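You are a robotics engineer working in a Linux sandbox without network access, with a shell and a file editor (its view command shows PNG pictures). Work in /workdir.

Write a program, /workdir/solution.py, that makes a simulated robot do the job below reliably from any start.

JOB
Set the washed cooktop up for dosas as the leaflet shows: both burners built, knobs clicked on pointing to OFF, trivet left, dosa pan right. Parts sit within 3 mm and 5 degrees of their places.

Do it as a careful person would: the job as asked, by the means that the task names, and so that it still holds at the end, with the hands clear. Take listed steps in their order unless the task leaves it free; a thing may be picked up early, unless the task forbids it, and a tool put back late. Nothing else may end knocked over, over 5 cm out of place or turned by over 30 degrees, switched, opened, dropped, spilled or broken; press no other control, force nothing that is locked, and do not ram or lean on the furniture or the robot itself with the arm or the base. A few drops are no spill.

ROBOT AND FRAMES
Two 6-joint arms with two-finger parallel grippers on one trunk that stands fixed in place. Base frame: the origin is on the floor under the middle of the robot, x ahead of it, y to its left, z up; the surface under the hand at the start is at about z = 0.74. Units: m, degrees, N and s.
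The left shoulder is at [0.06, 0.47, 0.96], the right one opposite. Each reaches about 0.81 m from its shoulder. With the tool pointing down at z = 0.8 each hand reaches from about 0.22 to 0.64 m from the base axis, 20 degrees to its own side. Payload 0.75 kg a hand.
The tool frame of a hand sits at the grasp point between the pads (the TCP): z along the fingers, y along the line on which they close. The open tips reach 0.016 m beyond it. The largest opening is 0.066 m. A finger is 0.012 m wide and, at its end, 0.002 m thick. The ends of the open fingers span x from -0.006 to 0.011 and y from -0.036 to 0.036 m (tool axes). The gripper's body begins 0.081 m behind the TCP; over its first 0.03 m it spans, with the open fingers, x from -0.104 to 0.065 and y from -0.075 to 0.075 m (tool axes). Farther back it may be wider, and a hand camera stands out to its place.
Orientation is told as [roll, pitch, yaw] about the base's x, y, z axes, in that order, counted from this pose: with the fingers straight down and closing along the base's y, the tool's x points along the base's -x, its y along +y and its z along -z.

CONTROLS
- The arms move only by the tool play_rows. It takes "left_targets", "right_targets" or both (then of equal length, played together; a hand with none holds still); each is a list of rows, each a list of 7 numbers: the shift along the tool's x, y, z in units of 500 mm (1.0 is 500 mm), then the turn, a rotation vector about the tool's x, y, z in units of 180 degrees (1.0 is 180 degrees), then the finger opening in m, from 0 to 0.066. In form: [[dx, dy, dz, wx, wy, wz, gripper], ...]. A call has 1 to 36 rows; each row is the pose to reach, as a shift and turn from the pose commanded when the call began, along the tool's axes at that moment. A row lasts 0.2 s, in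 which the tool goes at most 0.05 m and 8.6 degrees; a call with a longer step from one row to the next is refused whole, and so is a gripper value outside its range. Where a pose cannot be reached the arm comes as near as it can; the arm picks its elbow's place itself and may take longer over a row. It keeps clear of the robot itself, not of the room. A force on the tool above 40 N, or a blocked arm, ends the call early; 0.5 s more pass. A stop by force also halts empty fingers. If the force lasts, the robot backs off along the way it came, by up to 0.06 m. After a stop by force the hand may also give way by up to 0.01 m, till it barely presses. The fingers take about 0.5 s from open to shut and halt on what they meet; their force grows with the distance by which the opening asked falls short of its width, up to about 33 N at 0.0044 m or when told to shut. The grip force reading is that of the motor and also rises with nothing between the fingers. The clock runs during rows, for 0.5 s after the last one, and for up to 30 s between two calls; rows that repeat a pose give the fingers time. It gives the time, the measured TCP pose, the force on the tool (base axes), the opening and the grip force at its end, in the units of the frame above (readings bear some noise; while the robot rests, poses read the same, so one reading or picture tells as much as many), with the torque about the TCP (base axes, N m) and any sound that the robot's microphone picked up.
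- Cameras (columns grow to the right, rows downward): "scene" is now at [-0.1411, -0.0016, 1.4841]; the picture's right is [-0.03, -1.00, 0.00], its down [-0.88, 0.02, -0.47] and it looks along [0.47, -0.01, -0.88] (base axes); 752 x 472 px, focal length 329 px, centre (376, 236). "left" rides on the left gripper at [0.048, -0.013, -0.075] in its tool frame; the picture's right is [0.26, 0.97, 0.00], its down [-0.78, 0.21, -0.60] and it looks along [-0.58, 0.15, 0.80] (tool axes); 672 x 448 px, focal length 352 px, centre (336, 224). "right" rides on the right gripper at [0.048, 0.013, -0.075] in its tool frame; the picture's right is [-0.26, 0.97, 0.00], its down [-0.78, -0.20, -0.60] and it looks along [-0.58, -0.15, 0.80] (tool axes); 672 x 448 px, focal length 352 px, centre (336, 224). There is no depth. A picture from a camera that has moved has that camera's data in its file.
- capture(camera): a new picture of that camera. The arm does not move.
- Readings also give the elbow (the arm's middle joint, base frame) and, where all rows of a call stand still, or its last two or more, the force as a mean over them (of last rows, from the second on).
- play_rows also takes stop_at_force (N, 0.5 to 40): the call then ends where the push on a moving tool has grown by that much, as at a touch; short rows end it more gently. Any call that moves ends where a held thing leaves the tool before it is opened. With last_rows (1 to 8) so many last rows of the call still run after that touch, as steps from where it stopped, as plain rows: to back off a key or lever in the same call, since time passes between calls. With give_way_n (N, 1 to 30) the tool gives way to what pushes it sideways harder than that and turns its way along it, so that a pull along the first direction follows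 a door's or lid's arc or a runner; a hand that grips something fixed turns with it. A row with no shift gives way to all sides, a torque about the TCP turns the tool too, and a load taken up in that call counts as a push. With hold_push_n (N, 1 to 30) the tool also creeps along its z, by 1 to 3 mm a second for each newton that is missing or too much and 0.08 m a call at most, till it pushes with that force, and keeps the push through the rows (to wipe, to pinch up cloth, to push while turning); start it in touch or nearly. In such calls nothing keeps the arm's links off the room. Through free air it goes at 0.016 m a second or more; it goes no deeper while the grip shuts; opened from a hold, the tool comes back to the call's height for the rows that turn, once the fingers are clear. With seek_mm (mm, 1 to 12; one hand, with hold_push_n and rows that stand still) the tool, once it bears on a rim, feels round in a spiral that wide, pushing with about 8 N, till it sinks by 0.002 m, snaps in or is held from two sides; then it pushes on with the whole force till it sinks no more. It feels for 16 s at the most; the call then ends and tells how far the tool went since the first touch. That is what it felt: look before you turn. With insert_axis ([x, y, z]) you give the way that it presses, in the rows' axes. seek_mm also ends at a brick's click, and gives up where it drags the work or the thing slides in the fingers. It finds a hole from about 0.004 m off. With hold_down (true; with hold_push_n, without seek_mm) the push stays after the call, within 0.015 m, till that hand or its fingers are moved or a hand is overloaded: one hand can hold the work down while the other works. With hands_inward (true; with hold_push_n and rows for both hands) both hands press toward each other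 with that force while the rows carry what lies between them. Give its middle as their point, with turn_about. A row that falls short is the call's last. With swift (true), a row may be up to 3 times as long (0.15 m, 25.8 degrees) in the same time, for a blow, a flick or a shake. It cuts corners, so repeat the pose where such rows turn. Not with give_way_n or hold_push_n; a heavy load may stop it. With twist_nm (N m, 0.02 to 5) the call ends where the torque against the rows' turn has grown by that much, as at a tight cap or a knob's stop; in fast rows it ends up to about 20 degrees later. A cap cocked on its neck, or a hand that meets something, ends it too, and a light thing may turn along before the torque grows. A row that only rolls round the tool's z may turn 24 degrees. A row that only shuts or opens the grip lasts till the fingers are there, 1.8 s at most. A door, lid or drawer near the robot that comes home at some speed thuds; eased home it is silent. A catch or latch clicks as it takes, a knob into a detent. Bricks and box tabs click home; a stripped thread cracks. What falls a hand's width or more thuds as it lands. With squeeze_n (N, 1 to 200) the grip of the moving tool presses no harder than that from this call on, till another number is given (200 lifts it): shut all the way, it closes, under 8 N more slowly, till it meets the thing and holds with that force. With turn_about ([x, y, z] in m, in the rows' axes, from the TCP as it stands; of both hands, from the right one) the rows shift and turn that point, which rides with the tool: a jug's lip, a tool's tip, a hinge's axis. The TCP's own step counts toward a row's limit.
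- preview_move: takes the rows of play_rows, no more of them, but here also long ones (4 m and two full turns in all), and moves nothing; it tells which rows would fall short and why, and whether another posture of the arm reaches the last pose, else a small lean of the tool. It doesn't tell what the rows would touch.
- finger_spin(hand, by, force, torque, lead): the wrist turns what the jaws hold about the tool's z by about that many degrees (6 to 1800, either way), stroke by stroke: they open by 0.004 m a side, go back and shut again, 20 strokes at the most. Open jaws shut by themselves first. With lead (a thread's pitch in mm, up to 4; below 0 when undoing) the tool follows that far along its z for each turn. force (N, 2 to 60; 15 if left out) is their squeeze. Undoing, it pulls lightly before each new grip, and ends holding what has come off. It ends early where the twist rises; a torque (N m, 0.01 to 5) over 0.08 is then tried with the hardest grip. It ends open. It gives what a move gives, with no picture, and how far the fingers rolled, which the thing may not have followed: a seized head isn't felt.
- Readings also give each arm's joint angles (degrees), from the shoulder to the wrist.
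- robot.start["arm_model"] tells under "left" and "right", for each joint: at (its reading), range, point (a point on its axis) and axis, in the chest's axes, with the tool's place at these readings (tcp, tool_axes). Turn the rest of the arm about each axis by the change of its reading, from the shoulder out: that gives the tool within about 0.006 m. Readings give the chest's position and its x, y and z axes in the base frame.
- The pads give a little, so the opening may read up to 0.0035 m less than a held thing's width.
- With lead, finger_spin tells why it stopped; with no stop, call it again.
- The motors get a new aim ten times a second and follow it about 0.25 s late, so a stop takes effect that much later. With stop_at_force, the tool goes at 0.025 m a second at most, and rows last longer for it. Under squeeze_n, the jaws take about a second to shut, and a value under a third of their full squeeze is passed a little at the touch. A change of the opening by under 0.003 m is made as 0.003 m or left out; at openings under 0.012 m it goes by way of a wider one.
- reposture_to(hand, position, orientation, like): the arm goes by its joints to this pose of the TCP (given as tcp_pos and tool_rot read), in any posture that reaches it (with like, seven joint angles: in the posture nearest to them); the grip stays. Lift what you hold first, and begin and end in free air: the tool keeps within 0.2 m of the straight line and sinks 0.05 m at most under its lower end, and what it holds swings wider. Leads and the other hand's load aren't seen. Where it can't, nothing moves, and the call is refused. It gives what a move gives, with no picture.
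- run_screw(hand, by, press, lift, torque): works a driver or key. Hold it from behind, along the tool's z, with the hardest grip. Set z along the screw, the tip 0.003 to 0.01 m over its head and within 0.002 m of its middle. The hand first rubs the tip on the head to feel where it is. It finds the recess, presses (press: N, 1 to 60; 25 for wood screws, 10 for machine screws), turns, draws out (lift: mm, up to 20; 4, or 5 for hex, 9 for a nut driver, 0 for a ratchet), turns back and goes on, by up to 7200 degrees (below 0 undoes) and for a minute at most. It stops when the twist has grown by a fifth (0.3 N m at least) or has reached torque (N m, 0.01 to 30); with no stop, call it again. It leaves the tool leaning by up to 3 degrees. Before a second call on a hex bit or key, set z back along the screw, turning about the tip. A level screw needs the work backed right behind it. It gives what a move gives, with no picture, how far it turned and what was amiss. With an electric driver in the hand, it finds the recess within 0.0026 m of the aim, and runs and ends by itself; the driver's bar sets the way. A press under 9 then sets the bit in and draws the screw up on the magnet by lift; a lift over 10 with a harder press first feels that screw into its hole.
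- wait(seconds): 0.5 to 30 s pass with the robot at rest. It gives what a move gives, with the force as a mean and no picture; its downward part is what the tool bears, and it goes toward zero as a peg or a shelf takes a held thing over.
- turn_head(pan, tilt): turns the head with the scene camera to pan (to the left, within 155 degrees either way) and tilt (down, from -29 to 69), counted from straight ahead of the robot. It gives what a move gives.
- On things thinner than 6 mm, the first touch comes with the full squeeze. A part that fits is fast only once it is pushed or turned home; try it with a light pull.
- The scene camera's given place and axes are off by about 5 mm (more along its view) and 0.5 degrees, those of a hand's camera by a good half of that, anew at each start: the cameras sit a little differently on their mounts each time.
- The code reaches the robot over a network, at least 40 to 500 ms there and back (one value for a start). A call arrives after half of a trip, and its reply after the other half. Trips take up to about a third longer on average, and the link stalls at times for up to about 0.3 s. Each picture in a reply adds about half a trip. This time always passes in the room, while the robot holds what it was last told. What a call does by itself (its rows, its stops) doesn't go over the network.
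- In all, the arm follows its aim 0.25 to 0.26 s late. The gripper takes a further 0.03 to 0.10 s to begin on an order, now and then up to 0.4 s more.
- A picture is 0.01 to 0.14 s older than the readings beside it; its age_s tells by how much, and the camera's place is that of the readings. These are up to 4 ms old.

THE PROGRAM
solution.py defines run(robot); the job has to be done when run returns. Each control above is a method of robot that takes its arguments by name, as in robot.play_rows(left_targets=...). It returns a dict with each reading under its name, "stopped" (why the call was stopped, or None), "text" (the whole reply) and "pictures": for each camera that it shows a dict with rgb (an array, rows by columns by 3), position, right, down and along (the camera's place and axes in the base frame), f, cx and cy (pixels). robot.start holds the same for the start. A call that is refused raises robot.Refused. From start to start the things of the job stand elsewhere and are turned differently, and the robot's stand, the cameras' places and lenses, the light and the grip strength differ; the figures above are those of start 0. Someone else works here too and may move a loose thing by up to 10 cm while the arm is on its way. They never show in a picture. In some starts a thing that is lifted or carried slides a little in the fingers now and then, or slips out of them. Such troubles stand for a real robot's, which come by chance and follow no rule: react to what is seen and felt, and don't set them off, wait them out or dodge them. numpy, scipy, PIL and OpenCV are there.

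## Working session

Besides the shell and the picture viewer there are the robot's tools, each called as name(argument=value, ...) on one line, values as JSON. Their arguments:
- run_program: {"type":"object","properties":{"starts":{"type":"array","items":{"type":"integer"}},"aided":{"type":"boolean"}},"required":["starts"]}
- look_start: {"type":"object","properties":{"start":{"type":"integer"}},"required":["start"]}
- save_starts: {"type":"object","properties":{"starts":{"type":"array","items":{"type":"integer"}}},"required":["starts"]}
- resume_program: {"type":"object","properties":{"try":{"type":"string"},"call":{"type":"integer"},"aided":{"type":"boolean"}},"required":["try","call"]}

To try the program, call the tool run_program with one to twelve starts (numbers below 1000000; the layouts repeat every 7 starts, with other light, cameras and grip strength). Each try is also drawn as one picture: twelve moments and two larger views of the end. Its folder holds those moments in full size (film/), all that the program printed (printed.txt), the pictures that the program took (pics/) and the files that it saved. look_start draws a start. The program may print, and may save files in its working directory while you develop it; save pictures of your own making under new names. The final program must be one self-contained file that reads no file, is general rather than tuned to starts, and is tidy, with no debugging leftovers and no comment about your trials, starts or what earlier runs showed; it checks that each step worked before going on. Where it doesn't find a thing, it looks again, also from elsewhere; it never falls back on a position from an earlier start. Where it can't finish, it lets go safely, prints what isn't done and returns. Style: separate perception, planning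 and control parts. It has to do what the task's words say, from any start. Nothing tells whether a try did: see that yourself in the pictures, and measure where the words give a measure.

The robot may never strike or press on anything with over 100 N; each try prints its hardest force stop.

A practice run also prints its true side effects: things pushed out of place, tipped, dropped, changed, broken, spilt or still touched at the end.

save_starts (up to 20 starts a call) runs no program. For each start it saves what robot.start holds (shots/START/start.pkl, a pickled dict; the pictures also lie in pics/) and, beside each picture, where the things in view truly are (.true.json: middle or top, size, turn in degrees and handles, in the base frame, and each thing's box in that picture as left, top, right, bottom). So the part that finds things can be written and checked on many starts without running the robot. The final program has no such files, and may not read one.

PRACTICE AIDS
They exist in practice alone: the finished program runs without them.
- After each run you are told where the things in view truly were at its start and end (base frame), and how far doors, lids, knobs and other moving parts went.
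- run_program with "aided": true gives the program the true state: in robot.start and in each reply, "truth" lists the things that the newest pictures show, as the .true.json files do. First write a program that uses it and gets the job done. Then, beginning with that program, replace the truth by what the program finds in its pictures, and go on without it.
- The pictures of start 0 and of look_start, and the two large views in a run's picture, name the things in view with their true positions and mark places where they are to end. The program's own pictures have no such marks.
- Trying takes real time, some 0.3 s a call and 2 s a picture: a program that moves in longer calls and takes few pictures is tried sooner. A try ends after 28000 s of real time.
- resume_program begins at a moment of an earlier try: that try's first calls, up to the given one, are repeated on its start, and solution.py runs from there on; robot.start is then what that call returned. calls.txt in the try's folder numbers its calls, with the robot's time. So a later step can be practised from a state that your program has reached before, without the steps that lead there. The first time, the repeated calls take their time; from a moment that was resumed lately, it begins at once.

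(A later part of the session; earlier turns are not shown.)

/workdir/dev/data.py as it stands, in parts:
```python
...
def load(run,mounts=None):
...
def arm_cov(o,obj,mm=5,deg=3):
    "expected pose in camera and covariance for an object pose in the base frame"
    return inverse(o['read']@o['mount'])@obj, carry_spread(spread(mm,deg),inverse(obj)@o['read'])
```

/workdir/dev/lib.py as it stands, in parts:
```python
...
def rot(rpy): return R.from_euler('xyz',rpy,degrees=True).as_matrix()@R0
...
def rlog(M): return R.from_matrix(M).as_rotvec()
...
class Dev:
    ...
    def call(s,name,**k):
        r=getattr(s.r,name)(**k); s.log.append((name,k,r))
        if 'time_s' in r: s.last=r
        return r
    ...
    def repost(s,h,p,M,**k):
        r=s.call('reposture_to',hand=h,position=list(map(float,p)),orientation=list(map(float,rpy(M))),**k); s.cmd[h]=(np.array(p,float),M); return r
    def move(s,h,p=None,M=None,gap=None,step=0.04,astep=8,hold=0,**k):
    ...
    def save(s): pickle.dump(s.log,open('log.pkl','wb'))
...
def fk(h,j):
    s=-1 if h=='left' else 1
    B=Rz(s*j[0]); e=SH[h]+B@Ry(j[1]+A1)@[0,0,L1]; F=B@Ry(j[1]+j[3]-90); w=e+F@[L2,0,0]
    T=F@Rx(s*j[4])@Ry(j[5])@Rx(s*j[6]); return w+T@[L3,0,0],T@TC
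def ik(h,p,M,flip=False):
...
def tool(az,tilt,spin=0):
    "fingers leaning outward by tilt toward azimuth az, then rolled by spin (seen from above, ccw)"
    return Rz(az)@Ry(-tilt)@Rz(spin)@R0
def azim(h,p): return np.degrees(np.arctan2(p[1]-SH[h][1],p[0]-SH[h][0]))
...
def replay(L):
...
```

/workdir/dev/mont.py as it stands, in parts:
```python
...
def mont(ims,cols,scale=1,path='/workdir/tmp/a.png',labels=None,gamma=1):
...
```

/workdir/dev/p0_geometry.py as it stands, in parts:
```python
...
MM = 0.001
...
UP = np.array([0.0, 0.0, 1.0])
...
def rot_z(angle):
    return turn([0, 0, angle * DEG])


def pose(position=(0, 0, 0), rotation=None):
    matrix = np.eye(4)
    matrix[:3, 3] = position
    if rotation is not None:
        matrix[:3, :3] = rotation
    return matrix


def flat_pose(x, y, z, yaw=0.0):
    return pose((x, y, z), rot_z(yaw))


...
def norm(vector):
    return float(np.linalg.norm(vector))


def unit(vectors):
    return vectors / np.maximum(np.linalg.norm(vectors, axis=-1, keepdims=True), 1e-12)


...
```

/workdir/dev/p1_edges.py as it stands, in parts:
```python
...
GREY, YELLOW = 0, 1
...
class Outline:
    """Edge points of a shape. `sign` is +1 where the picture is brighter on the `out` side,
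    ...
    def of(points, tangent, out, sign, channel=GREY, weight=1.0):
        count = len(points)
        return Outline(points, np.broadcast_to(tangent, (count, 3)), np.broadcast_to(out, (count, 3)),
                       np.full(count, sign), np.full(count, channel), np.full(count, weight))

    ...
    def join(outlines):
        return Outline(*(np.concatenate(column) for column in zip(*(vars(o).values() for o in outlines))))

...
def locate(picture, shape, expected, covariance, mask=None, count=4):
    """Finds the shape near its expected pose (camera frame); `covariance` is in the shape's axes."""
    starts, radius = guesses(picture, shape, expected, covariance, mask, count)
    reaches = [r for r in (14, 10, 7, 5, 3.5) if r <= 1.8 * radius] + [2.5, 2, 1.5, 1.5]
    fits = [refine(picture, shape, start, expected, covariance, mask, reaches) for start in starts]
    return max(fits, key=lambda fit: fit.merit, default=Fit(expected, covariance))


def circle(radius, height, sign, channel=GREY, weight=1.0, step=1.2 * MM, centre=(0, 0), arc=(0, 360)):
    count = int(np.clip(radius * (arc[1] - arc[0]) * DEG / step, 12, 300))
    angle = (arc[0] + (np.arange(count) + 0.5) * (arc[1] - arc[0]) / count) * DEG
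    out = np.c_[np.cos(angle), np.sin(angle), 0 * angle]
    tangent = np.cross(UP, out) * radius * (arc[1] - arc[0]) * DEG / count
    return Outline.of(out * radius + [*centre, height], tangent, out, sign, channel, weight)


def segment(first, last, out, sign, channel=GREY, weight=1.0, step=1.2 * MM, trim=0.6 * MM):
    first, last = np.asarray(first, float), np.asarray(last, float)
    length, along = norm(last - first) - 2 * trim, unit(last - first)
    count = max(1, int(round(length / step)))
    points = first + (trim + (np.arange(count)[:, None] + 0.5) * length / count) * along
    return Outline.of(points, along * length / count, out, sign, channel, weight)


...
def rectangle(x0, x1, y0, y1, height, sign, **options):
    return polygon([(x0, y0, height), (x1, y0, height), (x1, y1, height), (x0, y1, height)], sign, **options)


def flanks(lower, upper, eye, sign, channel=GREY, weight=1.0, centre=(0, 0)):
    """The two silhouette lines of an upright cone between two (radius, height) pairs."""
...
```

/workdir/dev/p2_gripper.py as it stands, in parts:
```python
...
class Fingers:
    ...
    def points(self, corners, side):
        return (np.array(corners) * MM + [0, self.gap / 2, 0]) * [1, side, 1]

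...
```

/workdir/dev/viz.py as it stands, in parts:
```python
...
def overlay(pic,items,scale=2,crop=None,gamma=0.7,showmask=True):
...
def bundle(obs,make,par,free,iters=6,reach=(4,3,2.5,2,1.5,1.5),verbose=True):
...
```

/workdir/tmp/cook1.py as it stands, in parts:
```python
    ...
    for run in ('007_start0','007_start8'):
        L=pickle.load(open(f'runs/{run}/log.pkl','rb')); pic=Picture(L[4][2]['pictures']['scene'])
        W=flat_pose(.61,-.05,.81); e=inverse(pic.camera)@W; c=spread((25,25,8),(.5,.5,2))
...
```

View /workdir/tmp/leaflet.png

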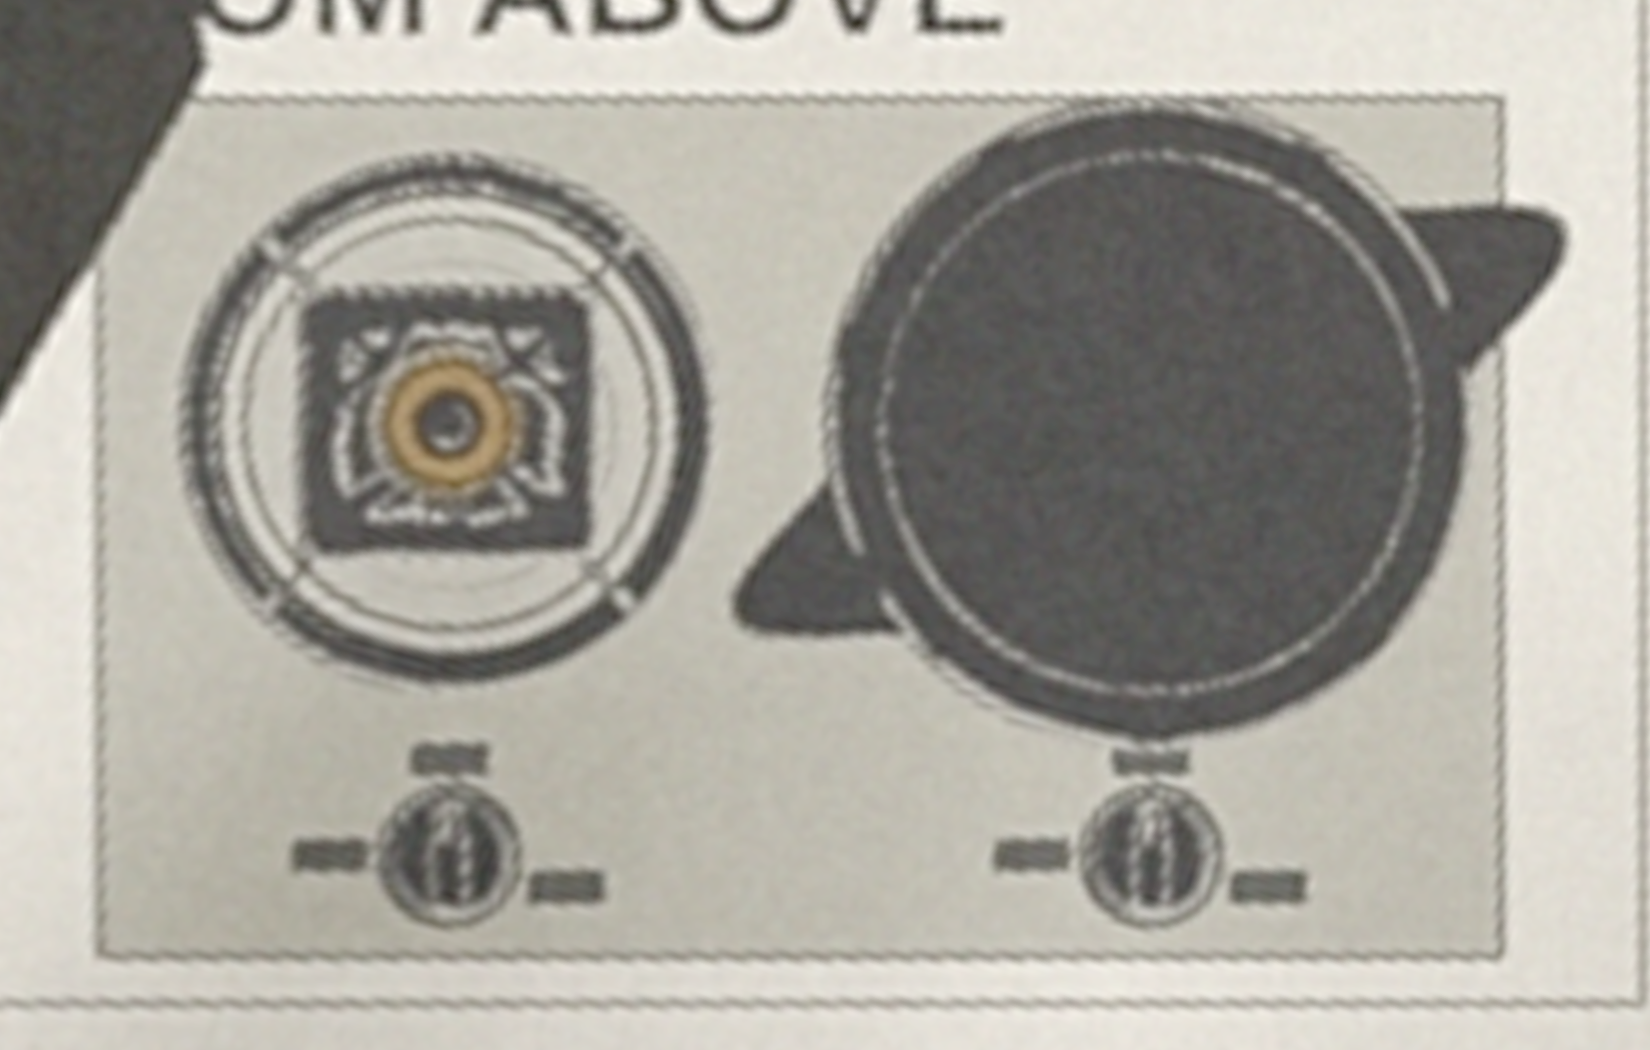

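View /workdir/tmp/b.png

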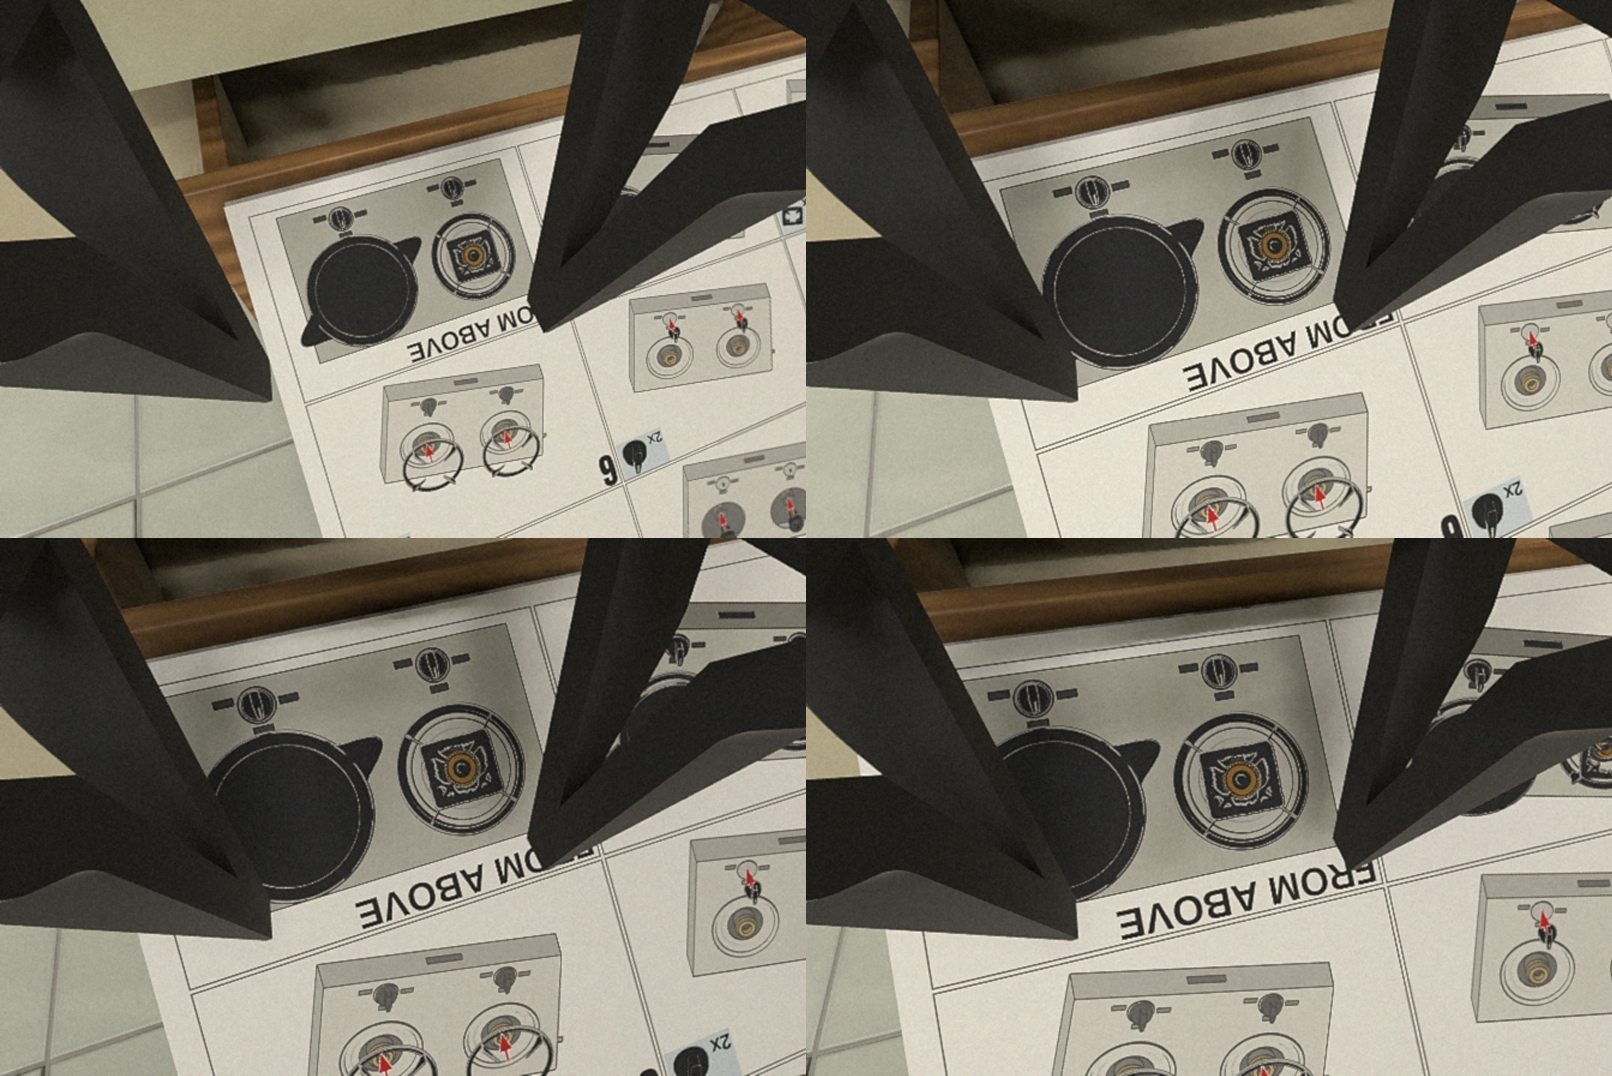

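```bash
cd /workdir; cat > tmp/v2.py <<'E'
import sys; sys.path.insert(0,'dev')
from data import *
O={o['i']:o for o in load('006_start0')}
def crop(i,x,y,w=70):
    a=O[i]['pic'].rgb[::-1,::-1]; a=np.pad(a,((100,100),(100,100),(0,0))); return a[y+100-w:y+100+w,x+100-w:x+100+w]
ims=[crop(5,348,240),crop(82,348,240),crop(13,240,80),crop(13,345,250),crop(17,337,250),crop(86,312,135),crop(21,340,250),crop(25,347,245),crop(86,347,250),crop(17,340,130),crop(17,248,375),crop(61,305,240)]
mont(ims,4,2.8,gamma=.6)
E
python3 tmp/v2.py >/dev/null; python3 - <<'E'
import pickle
s=pickle.load(open('/workdir/shots/0/start.pkl','rb'))
print(s.keys()); print(s['arm_model']['left'])
E
```

```text
dict_keys(['stopped', 'text', 'time_s', 'left_tcp_pos', 'left_tool_rot', 'left_contact_force', 'left_wrist_torque', 'left_finger_gap', 'left_gripper_force', 'left_joint angles', 'left_elbow', 'right_tcp_pos', 'right_tool_rot', 'right_contact_force', 'right_wrist_torque', 'right_finger_gap', 'right_gripper_force', 'right_joint angles', 'right_elbow', 'chest position', 'chest axes', 'head pan, tilt', 'pictures', 'arm_model'])
{'at': [54.07, 26.93, 0.0, 64.08, 0.02, 90.46, 53.71], 'range': [[-175.0, 175.0], [-104.0, 70.0], [0.0, 0.0], [2.0, 178.0], [-175.0, 175.0], [-105.0, 126.0], [-175.0, 175.0]], 'point': [[0.06, 0.47, -0.0481], [0.06, 0.47, 0.0], [0.06, 0.47, 0.0], [0.1709, 0.317, 0.2405], [0.2882, 0.155, 0.237], [0.3469, 0.0741, 0.2352], [0.3453, 0.0762, 0.1305]], 'axis': [[0.0, 0.0, -1.0], [0.8098, 0.5867, 0.0], [0.0, 0.0, 0.0], [0.8098, 0.5867, 0.0], [-0.5867, 0.8096, 0.0176], [0.8098, 0.5868, -0.0004], [0.0154, -0.0206, 0.9997]], 'slides': [False, False, False, False, False, False, False], 'tcp': [0.3439, 0.0782, 0.0355], 'tool_axes': [[-0.9999, 0.0055, 0.0147], [0.0058, 0.9998, 0.0205],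 [-0.0146, 0.0206, -0.9997]]}
```

View /workdir/tmp/a.png

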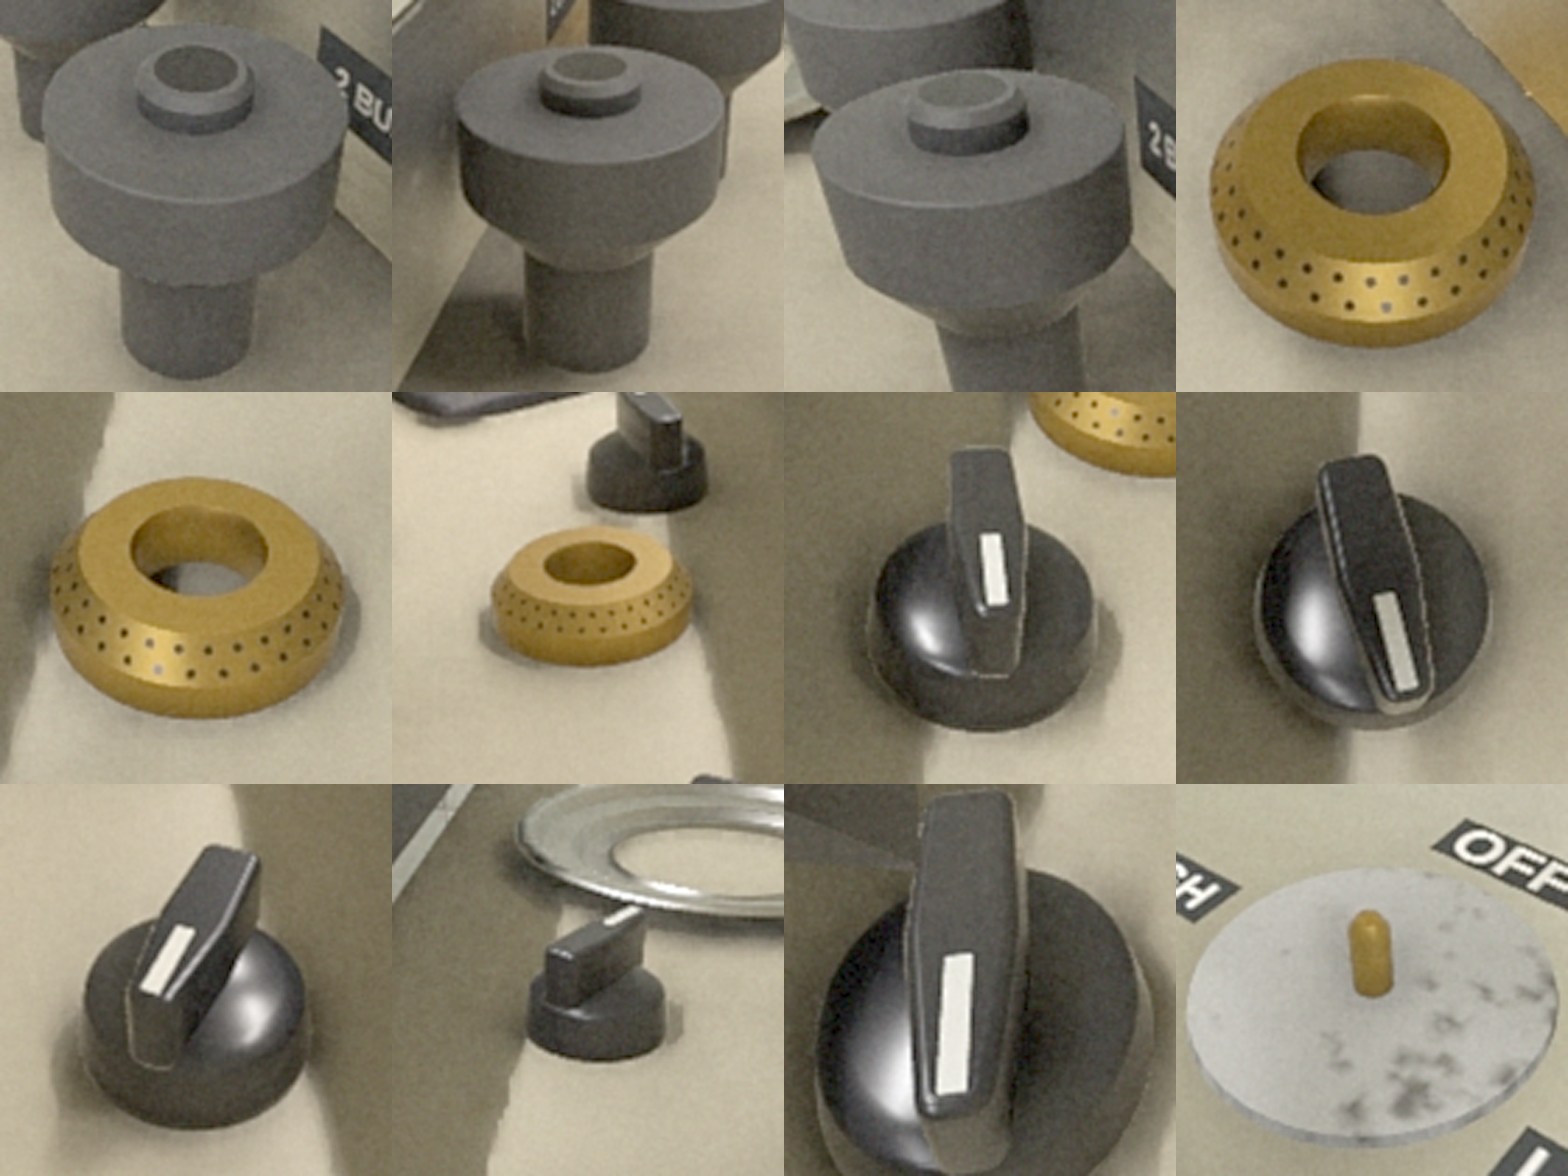

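```bash
cd /workdir; cat >> dev/p1_edges.py <<'E'


def prism(corners, low, high, eye, sign, **options):
    """The silhouette of a counter-clockwise polygon that is drawn out along z."""
    corners = np.asarray(corners, float)
    following = np.roll(corners, -1, 0)
    outs = unit(np.cross(np.c_[following - corners, np.zeros(len(corners))], UP))
    facing = ((eye[:2] - corners) * outs[:, :2]).sum(1) > 0
    lines = []
    for index, (first, last, out) in enumerate(zip(corners, following, outs)):
        for height, cap in ((low, -1), (high, 1)):
            if facing[index] != (cap * (eye[2] - height) > 0) and norm(last - first) > 1.5 * MM:
                lines.append(segment((*first, height), (*last, height), out + cap * UP, sign, **options))
        if facing[index] != facing[index - 1] and high - low > 4 * MM:
            lines.append(segment((*first, low), (*first, high), out + outs[index - 1], sign, **options))
    return lines


def tube(radius, height, thickness, eye, sign):
    """Both silhouettes of a level ring of round wire."""
    middle = circle(radius, height, sign, step=2 * MM)
    across = unit(np.cross(middle.tangent, eye - middle.points))
    return [Outline.of(middle.points + side * across * thickness / 2, middle.tangent, side * across, sign)
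            for side in (-1, 1)]


class Lathe:
    """A body of revolution, from its counter-clockwise (radius, height) profile in mm."""
    CELL = 0.25

    def __init__(self, profile, rims, step=1.2 * MM):
        self.profile = np.array(profile, float) * MM
        self.rims, self.step = rims, step
        cells = np.int32(np.rint(np.array(profile) / self.CELL))
        inside = np.zeros(cells.max(0)[::-1] + 2, np.uint8)
        cv2.fillPoly(inside, [cells], 1)
        self.inside = cv2.erode(inside, np.ones((3, 3), np.uint8))
        self.inside[0] = 0
        self.steps = np.geomspace(1.2 * MM, 2.2 * self.profile.max(), 26)

    def pierced(self, points, directions):
        samples = (points[:, None] + self.steps[:, None] * unit(directions)[:, None]) / (self.CELL * MM)
        row = np.clip(np.rint(samples[..., 2]), 0, self.inside.shape[0] - 1).astype(int)
        column = np.minimum(np.rint(np.hypot(samples[..., 0], samples[..., 1])), self.inside.shape[1] - 1).astype(int)
        return self.inside[row, column].any(1)

    def outline(self, eye, sign, channel=GREY, inner_weight=0.5):
        """Silhouettes take the given sign and channel; edges within the body may have either sign."""
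        sides = np.roll(self.profile, -1, 0) - self.profile
        normals = unit(sides[:, ::-1] * [1, -1])
        lines = []
        for index in self.rims:
            rim = circle(*self.profile[index], sign, channel, step=self.step)
            radial, upward = normals[index] + normals[index - 1]
            rim.out = rim.out * radial + UP * upward
            lines.append(rim)
        for corner, side in zip(self.profile, sides):
            if side[1] > 3 * MM:
                lines += flanks(corner, corner + side, eye, sign, channel)
        edges = Outline.join(lines)
        edges = edges[~self.pierced(edges.points, eye - edges.points)]
        inner = self.pierced(edges.points, edges.points - eye)
        edges.sign[inner], edges.channel[inner] = 0, GREY
        edges.weight[inner] *= inner_weight
        return edges
E
cat > tmp/fit1.py <<'E'
import sys; sys.path.insert(0,'dev')
from data import *
O={o['i']:o for o in load('006_start0')}
T=json.load(open('shots/0/pics/000_scene.true.json'))['things']
def tp(k): t=T[k]; return flat_pose(*t['centre'][:2],.74,t['yaw'])
class S:
    def __init__(s,f): s.outline=f
def cup(p,o=None):
    q={k:v*1000 for k,v in p.items()}
    L=Lathe([(0,0),(q['rs'],0),(q['rs'],q['z1']),(q['R'],q['z2']),(q['R'],q['z3']),(q['rp'],q['z3']),(q['rp'],q['z4']),(q['rh'],q['H']),(0,q['H'])],[1,3,4,5,6,7])
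    return S(lambda eye:L.outline(eye,1))
def crown(p,o=None):
    q={k:v*1000 for k,v in p.items()}
    L=Lathe([(q['rb'],0),(q['R'],0),(q['R'],q['z1']),(q['rt'],q['H']),(q['rh'],q['H'])],[0,1,2,3,4])
    return S(lambda eye:L.outline(eye,-1,YELLOW))
def knob(p,o=None):
    q={k:v*1000 for k,v in p.items()}
    L=Lathe([(0,0),(q['R'],0),(q['R2'],q['z1']),(8,q['z1']+5),(0,q['z1']+5)],[1,2])
    fin=[(p['xf'],-p['wf']),(p['xf'],p['wf']),(p['xm'],p['wm']),(p['xb'],p['wb']),(p['xb'],-p['wb']),(p['xm'],-p['wm'])]
    def f(eye):
        b=L.outline(eye,1,inner_weight=0)
        t=(.022-b.points[:,2])/(eye[2]-b.points[:,2]); c=b.points+(eye-b.points)*t[:,None]
        b=b[~((abs(c[:,1])<.011)&(abs(c[:,0])<.028))]
        e=Outline.join(prism(fin,.015,p['H'],eye,1)); e=e[~L.pierced(e.points,e.points-eye)&(e.points[:,2]>.017)]
        return Outline.join([b,e,rectangle(p['p0'],p['p1'],-p['pw'],p['pw'],p['H'],-1,weight=1.5,trim=.3*MM)])
    return S(f)
def mm(**k): return {a:b/1000 for a,b in k.items()}
def run(make,par,free,views,show=True,crop=(130,130)):
    obs=[]
    for i,k,*yo in views:
        o=dict(O[i]); W=tp(k)@pose(rotation=rot_z(yo[0] if yo else 0)); e,c=arm_cov(o,W,7,3); f=locate(o['pic'],make(par),e,c,count=6); o.update(pose=f.pose,expected=e,cov=c); obs.append(o)
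    par=bundle(obs,make,par,free); par=bundle(obs,make,par,free,reach=(2,1.5,1.5,1.5))
    print([round(o['fit'].support,2) for o in obs])
    return par,obs,[overlay(o['pic'],[(make(par),o['pose'],None)],2.5,crop,.6)[::-1,::-1] for o in obs]
if __name__=='__main__':
    ims=[]
    ims+=run(cup,mm(rs=15,z1=30,z2=46,z3=66,R=29,rp=12,z4=71,rh=9.5,H=73),['rs','z1','z2','z3','rp','z4','rh','H'],[(5,4),(9,4),(82,0),(13,4),(90,0)])[2]
    ims+=run(crown,mm(rb=14,R=29,z1=6,rt=22.5,H=16,rh=13),['rb','z1','rt','rh','H'],[(13,2),(17,6),(86,6),(9,2),(25,6)])[2]
    ims+=run(knob,mm(R=22.5,R2=21.5,z1=11,xf=20,wf=3,xm=0,wm=6.5,xb=-19,wb=5,H=32,p0=5,p1=19,pw=1.6),['R2','z1','wf','wm','xb','wb','p0','p1','pw','H'],[(21,11,90),(25,11,90),(86,10,90),(17,11,90),(17,10,90)])[2]
    mont(ims,5)
E
python3 tmp/fit1.py
```

```text
006_start0 left 0.95 [ 1.53 -0.85 -1.79  0.04  0.13  0.11]
006_start0 right 0.92 [ 0.76  1.32 -1.67 -0.14 -0.1  -0.11]
sup 0.64 rs=15.17(0.07) z1=30.09(0.32) z2=45.48(0.25) z3=65.45(0.30) rp=11.13(0.06) z4=70.53(0.29) rh=9.55(0.09) H=72.41(0.29)
sup 0.64 rs=15.17(0.07) z1=30.03(0.32) z2=45.28(0.23) z3=65.20(0.27) rp=11.11(0.06) z4=70.35(0.27) rh=9.50(0.09) H=72.08(0.26)
[0.66, 0.7, 0.6, 0.64, 0.6]
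sup 0.81 rb=14.28(0.13) z1=8.10(0.11) rt=23.24(0.05) rh=13.52(0.05) H=15.74(0.10)
sup 0.81 rb=14.27(0.13) z1=8.10(0.11) rt=23.23(0.05) rh=13.52(0.05) H=15.73(0.10)
[0.81, 0.83, 0.8, 0.82, 0.8]
sup 0.84 R2=21.12(0.08) z1=14.91(0.31) wf=4.06(0.56) wm=6.22(0.19) xb=-20.45(0.29) wb=5.66(0.09) p0=3.47(0.39) p1=19.75(0.48) pw=1.69(0.03) H=33.85(0.31)
sup 0.84 R2=21.14(0.08) z1=14.94(0.30) wf=4.12(0.56) wm=6.24(0.18) xb=-20.51(0.29) wb=5.66(0.09) p0=3.46(0.39) p1=19.76(0.47) pw=1.69(0.03) H=33.86(0.31)
[0.92, 0.75, 0.92, 0.83, 0.77]
```

View /workdir/tmp/a.png

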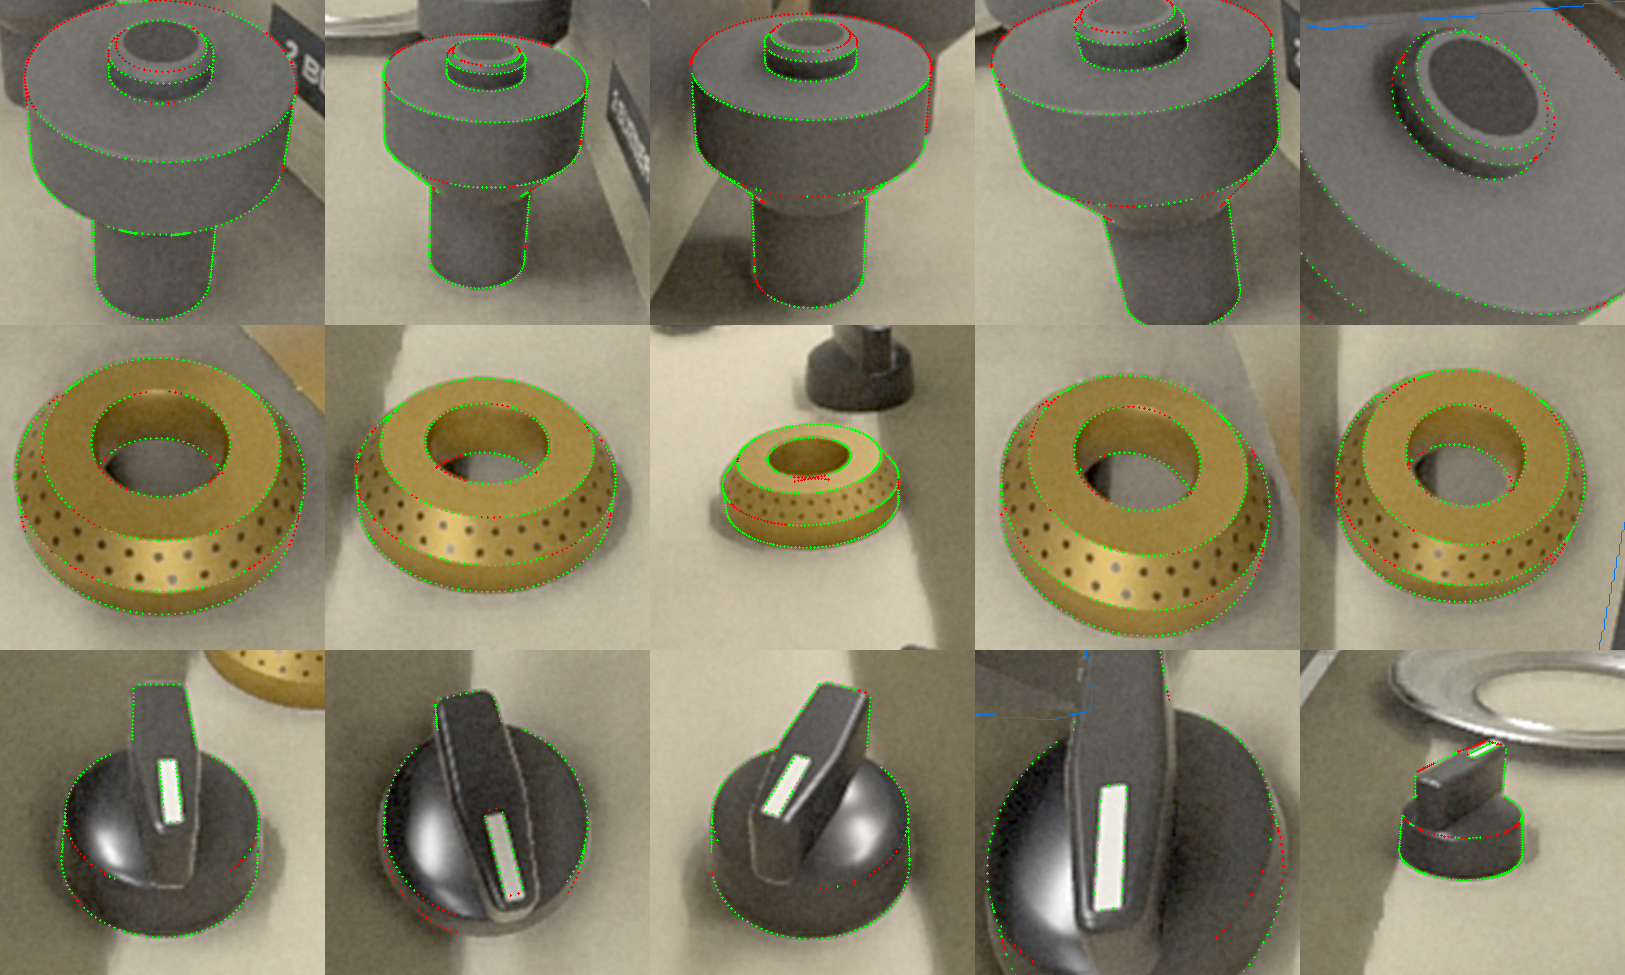

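```bash
cd /workdir; cat > solution.py <<'E'
import sys; sys.path.insert(0,'/workdir/dev')
from lib import *
def run(robot):
    d=Dev(robot); rng=np.random.default_rng(1)
    for h,s in (('left',1),('right',-1)): d.repost(h,[0.35,0.40*s,1.05],rot([0,0,0]))
    for h,s in (('left',1),('right',-1)):
        for p,t,sp in [((0.30,0.25,0.92),0,0),((0.33,0.05,0.92),15,40),((0.45,0.12,0.93),0,-40),((0.60,0.14,0.93),30,0),((0.55,0.45,0.90),10,90),((0.3,0.5,0.9),0,0)]:
            p=np.array([p[0],p[1]*s,p[2]]); M=tool(azim(h,p),t,sp); j0=ik(h,p,M)
            d.repost(h,p,M,like=list(map(float,j0)))
            m=np.array([1,1,0,1,1,1,1.])
            for k in range(2):
                sg=rng.choice([-1,1],7)*m
                for a in (-2,0,2,0,-0.3,-0.6,-1,-1.5,-2):
                    d.move(h,*fk(h,j0+sg*a),step=.01 if k else .03,hold=0)
                    if a==0:
                        d.call('wait',seconds=0.5); d.call('wait',seconds=3)
        d.repost(h,[0.35,0.40*s,1.05],rot([0,0,0]))
    d.save()
E
```

```text
(no output)
```

run_program(starts=[0,8])

```text
start 0: the program ran to its end; ended at 480 s after 328 calls; force stops 0; side effects: none; picture: runs/008_start0/film.png
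truly, at the start (base frame, m): burner cup middle [0.351, 0.064, 0.777], turned -77.0 degrees; washed drip tray middle [0.29, 0.222, 0.747], turned -92.0 degrees; brass burner crown middle [0.352, -0.121, 0.748], turned -120.0 degrees; washed pan support middle [0.586, 0.337, 0.755], turned -59.0 degrees; burner cup middle [0.34, -0.023, 0.776], turned -108.0 degrees; washed drip tray middle [0.32, -0.55, 0.747], turned -99.0 degrees; brass burner crown middle [0.257, -0.075, 0.748], turned -92.0 degrees; washed pan support middle [0.412, 0.473, 0.755], turned -39.0 degrees; washed trivet middle [0.291, -0.299, 0.745], turned -61.0 degrees; washed dosa pan middle [0.672, -0.513, 0.753], turned 2.0 degrees; cooktop knob middle [0.249, 0.061, 0.756], turned -30.0 degrees; cooktop knob middle [0.232, -0.158, 0.756], turned -165.0 degrees
truly, at the end (base frame, m): burner cup middle [0.351, 0.064, 0.777], turned -77.0 degrees; washed drip tray middle [0.29, 0.222, 0.747], turned -92.0 degrees; brass burner crown middle [0.352, -0.121, 0.748], turned -120.0 degrees; washed pan support middle [0.586, 0.337, 0.755], turned -59.0 degrees; burner cup middle [0.34, -0.023, 0.776], turned -108.0 degrees; washed drip tray middle [0.32, -0.55, 0.747], turned -99.0 degrees; brass burner crown middle [0.257, -0.075, 0.748], turned -92.0 degrees; washed pan support middle [0.412, 0.473, 0.755], turned -39.0 degrees; washed trivet middle [0.291, -0.299, 0.745], turned -61.0 degrees; washed dosa pan middle [0.672, -0.513, 0.753], turned 2.0 degrees; cooktop knob middle [0.249, 0.061, 0.756], turned -30.0 degrees; cooktop knob middle [0.232, -0.158, 0.756], turned -165.0 degrees

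start 8: the program ran to its end; ended at 476 s after 328 calls; force stops 0; side effects: none; picture: runs/008_start8/film.png
truly, at the start (base frame, m): burner cup middle [0.344, 0.085, 0.776], turned -83.0 degrees; washed drip tray middle [0.289, 0.223, 0.747], turned -90.0 degrees; brass burner crown middle [0.353, -0.101, 0.748], turned -107.0 degrees; washed pan support middle [0.608, 0.325, 0.755], turned -50.0 degrees; burner cup middle [0.347, -0.003, 0.776], turned -85.0 degrees; washed drip tray middle [0.308, -0.495, 0.747], turned -98.0 degrees; brass burner crown middle [0.241, -0.068, 0.748], turned -107.0 degrees; washed pan support middle [0.329, 0.466, 0.755], turned -42.0 degrees; washed trivet middle [0.339, -0.311, 0.745], turned -91.0 degrees; washed dosa pan middle [0.62, -0.458, 0.753], turned -3.0 degrees; cooktop knob middle [0.235, 0.076, 0.756], turned -50.0 degrees; cooktop knob middle [0.351, -0.191, 0.756], turned -138.0 degrees
truly, at the end (base frame, m): burner cup middle [0.344, 0.085, 0.776], turned -83.0 degrees; washed drip tray middle [0.289, 0.223, 0.747], turned -90.0 degrees; brass burner crown middle [0.353, -0.101, 0.748], turned -107.0 degrees; washed pan support middle [0.608, 0.325, 0.755], turned -50.0 degrees; burner cup middle [0.347, -0.003, 0.776], turned -85.0 degrees; washed drip tray middle [0.308, -0.495, 0.747], turned -98.0 degrees; brass burner crown middle [0.241, -0.068, 0.748], turned -107.0 degrees; washed pan support middle [0.329, 0.466, 0.755], turned -42.0 degrees; washed trivet middle [0.339, -0.311, 0.745], turned -91.0 degrees; washed dosa pan middle [0.62, -0.458, 0.753], turned -3.0 degrees; cooktop knob middle [0.235, 0.076, 0.756], turned -50.0 degrees; cooktop knob middle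 [0.351, -0.191, 0.756], turned -138.0 degrees
```

```bash
cd /workdir; cat > tmp/fr1.py <<'E'
import sys; sys.path.insert(0,'dev')
from lib import *
np.set_printoptions(suppress=True,linewidth=200,precision=2)
I=[0,1,3,4,5,6]
def jac(h,j):
    p,M=fk(h,j); J=[]
    for i in I:
        k=j.copy(); k[i]+=.01; p2,M2=fk(h,k); J.append(np.r_[p2-p,rlog(M2@M.T)]/np.radians(.01))
    return np.array(J).T
def table(run):
    L=pickle.load(open(f'runs/{run}/log.pkl','rb')); C=replay(L); out=[]; h='left'
    for (n,k,r),c in list(zip(L,C))[3:]:
        if n=='reposture_to': h=k['hand']
        qc=ik(h,*c[h]); q=ik(h,r[h+'_tcp_pos'],rot(r[h+'_tool_rot'])); tau=jac(h,q).T@np.r_[r[h+'_contact_force'],r[h+'_wrist_torque']]
        out.append((n,h,qc[I],q[I],np.array(r[h+'_joint angles'])[I],tau,r['time_s']))
    return out
if __name__=='__main__':
    T=table('008_start0')
    for n,h,qc,q,j,tau,t in T[81:108]: print(n[:4],t,qc-T[81][2],q-qc,tau)
    print(np.std([t[3]-t[4] for t in T],0),np.mean([t[3]-t[4] for t in T],0))
E
python3 tmp/fr1.py
```

```text
repo 121.1 [0. 0. 0. 0. 0. 0.] [ 0.01  0.51  0.17  0.16  0.42 -0.5 ] [-0.54 -1.39 -0.9  -0.22 -0.2  -0.11]
play 122.2 [ 2.  2.  2.  2. -2. -2.] [-0.18  0.42  0.38 -0.06  0.03  0.23] [-0.02 -1.93 -1.6  -0.02 -0.56  0.03]
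play 123.4 [ 0.  0. -0. -0.  0.  0.] [ 0.07  2.23  1.11  0.03  0.06 -0.47] [-0.23  2.48  1.1  -0.14  0.04 -0.11]
wait 124.6 [ 0.  0. -0. -0.  0.  0.] [ 0.07  2.24  0.95 -0.03  0.1  -0.34] [ 0.31  1.97  0.14 -0.02 -0.53 -0.08]
wait 128.2 [ 0.  0. -0. -0.  0.  0.] [ 0.08  2.1   0.91 -0.03  0.09 -0.34] [ 0.28  2.34  0.7   0.   -0.2  -0.09]
play 129.3 [-2. -2. -2. -2.  2.  2.] [ 0.13  2.22  1.19  0.03  0.03 -0.13] [-0.08  3.    2.11 -0.05  0.59 -0.08]
play 130.3 [ 0.  0. -0. -0.  0.  0.] [-0.    0.37  0.25 -0.2   0.18  0.59] [ 0.08 -2.23 -1.93  0.   -0.71  0.03]
wait 131.6 [ 0.  0. -0. -0.  0.  0.] [-0.02  0.4   0.41 -0.13  0.09  0.44] [ 0.12 -1.94 -1.73  0.07 -0.66  0.07]
wait 135.2 [ 0.  0. -0. -0.  0.  0.] [-0.01  0.45  0.52 -0.13  0.03  0.45] [ 0.38 -1.49 -1.16  0.08 -0.38  0.06]
play 136.1 [ 0.3  0.3  0.3  0.3 -0.3 -0.3] [-0.28  0.53  0.07 -0.01  0.39  0.25] [-0.15 -2.56 -1.9  -0.02 -0.59  0.07]
play 137.0 [ 0.6  0.6  0.6  0.6 -0.6 -0.6] [-0.31  0.44  0.22  0.11  0.24  0.24] [-0.33 -1.33 -1.22 -0.06 -0.48  0.07]
play 137.8 [ 1.  1.  1.  1. -1. -1.] [-0.28  0.46  0.31  0.03  0.03  0.37] [-0.43 -1.93 -1.61 -0.14 -0.56 -0.  ]
play 138.7 [ 1.5  1.5  1.5  1.5 -1.5 -1.5] [-0.25  0.34  0.49 -0.32 -0.02  0.17] [-0.28 -2.25 -1.69  0.01 -0.52  0.1 ]
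play 139.7 [ 2.  2.  2.  2. -2. -2.] [-0.35  0.44  0.28  0.12  0.31  0.23] [ 0.31 -2.31 -1.7   0.12 -0.5   0.06]
play 141.5 [-2.  2.  2. -2. -2.  2.] [-0.01  0.53  0.58  0.36  0.21 -0.45] [ 0.2  -0.4   0.83  0.09  0.74 -0.  ]
play 143.4 [ 0.  0. -0. -0.  0.  0.] [-0.08  2.08  1.27 -0.41  0.06  0.49] [ 0.54  2.04  0.46  0.12 -0.3   0.06]
wait 144.5 [ 0.  0. -0. -0.  0.  0.] [-0.09  1.92  1.34 -0.14 -0.06  0.3 ] [-0.55  1.48 -0.05 -0.11 -0.52  0.06]
wait 148.2 [ 0.  0. -0. -0.  0.  0.] [-0.1   1.86  1.24 -0.13 -0.1   0.29] [ 0.08  1.22 -0.33  0.07 -0.65  0.08]
play 149.8 [ 2. -2. -2.  2.  2. -2.] [-0.12  2.2   1.29 -0.38 -0.17  0.49] [-0.55  2.39  1.57 -0.11  0.38  0.1 ]
play 151.5 [ 0.  0. -0. -0.  0.  0.] [ 0.41  0.45  0.26 -0.29  0.09  0.05] [-0.28 -2.27 -1.95 -0.1  -0.74 -0.07]
wait 152.7 [ 0.  0. -0. -0.  0.  0.] [ 0.36  0.54  0.12 -0.26  0.24 -0.02] [-0.14 -1.42 -1.13 -0.05 -0.38 -0.02]
wait 156.3 [ 0.  0. -0. -0.  0.  0.] [ 0.33  0.51  0.36 -0.3   0.13  0.07] [-0.27 -1.36 -1.04 -0.08 -0.33 -0.05]
play 157.2 [-0.3  0.3  0.3 -0.3 -0.3  0.3] [ 0.31  0.33  0.36  0.02  0.21 -0.08] [-0.07 -2.   -1.47 -0.05 -0.42 -0.07]
play 158.0 [-0.6  0.6  0.6 -0.6 -0.6  0.6] [ 0.29  0.62  0.32 -0.12  0.55 -0.04] [-0.1  -0.28  1.29 -0.08  1.11 -0.11]
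play 158.9 [-1.  1.  1. -1. -1.  1.] [ 0.29  0.66 -0.06  0.01  0.61 -0.25] [ 0.27 -1.2  -0.57  0.05 -0.04 -0.05]
play 160.0 [-1.5  1.5  1.5 -1.5 -1.5  1.5] [ 0.31  0.59  0.15  0.09  0.37 -0.46] [ 0.2  -0.91 -0.57  0.03 -0.17 -0.05]
play 161.0 [-2.  2.  2. -2. -2.  2.] [ 0.27  0.43  0.54  0.08  0.15 -0.47] [ 0.13 -1.58 -0.34  0.02  0.2  -0.06]
[0.04 0.04 0.06 0.06 0.06 0.06] [ 0.   -0.09  0.13 -0.   -0.07  0.05]
```

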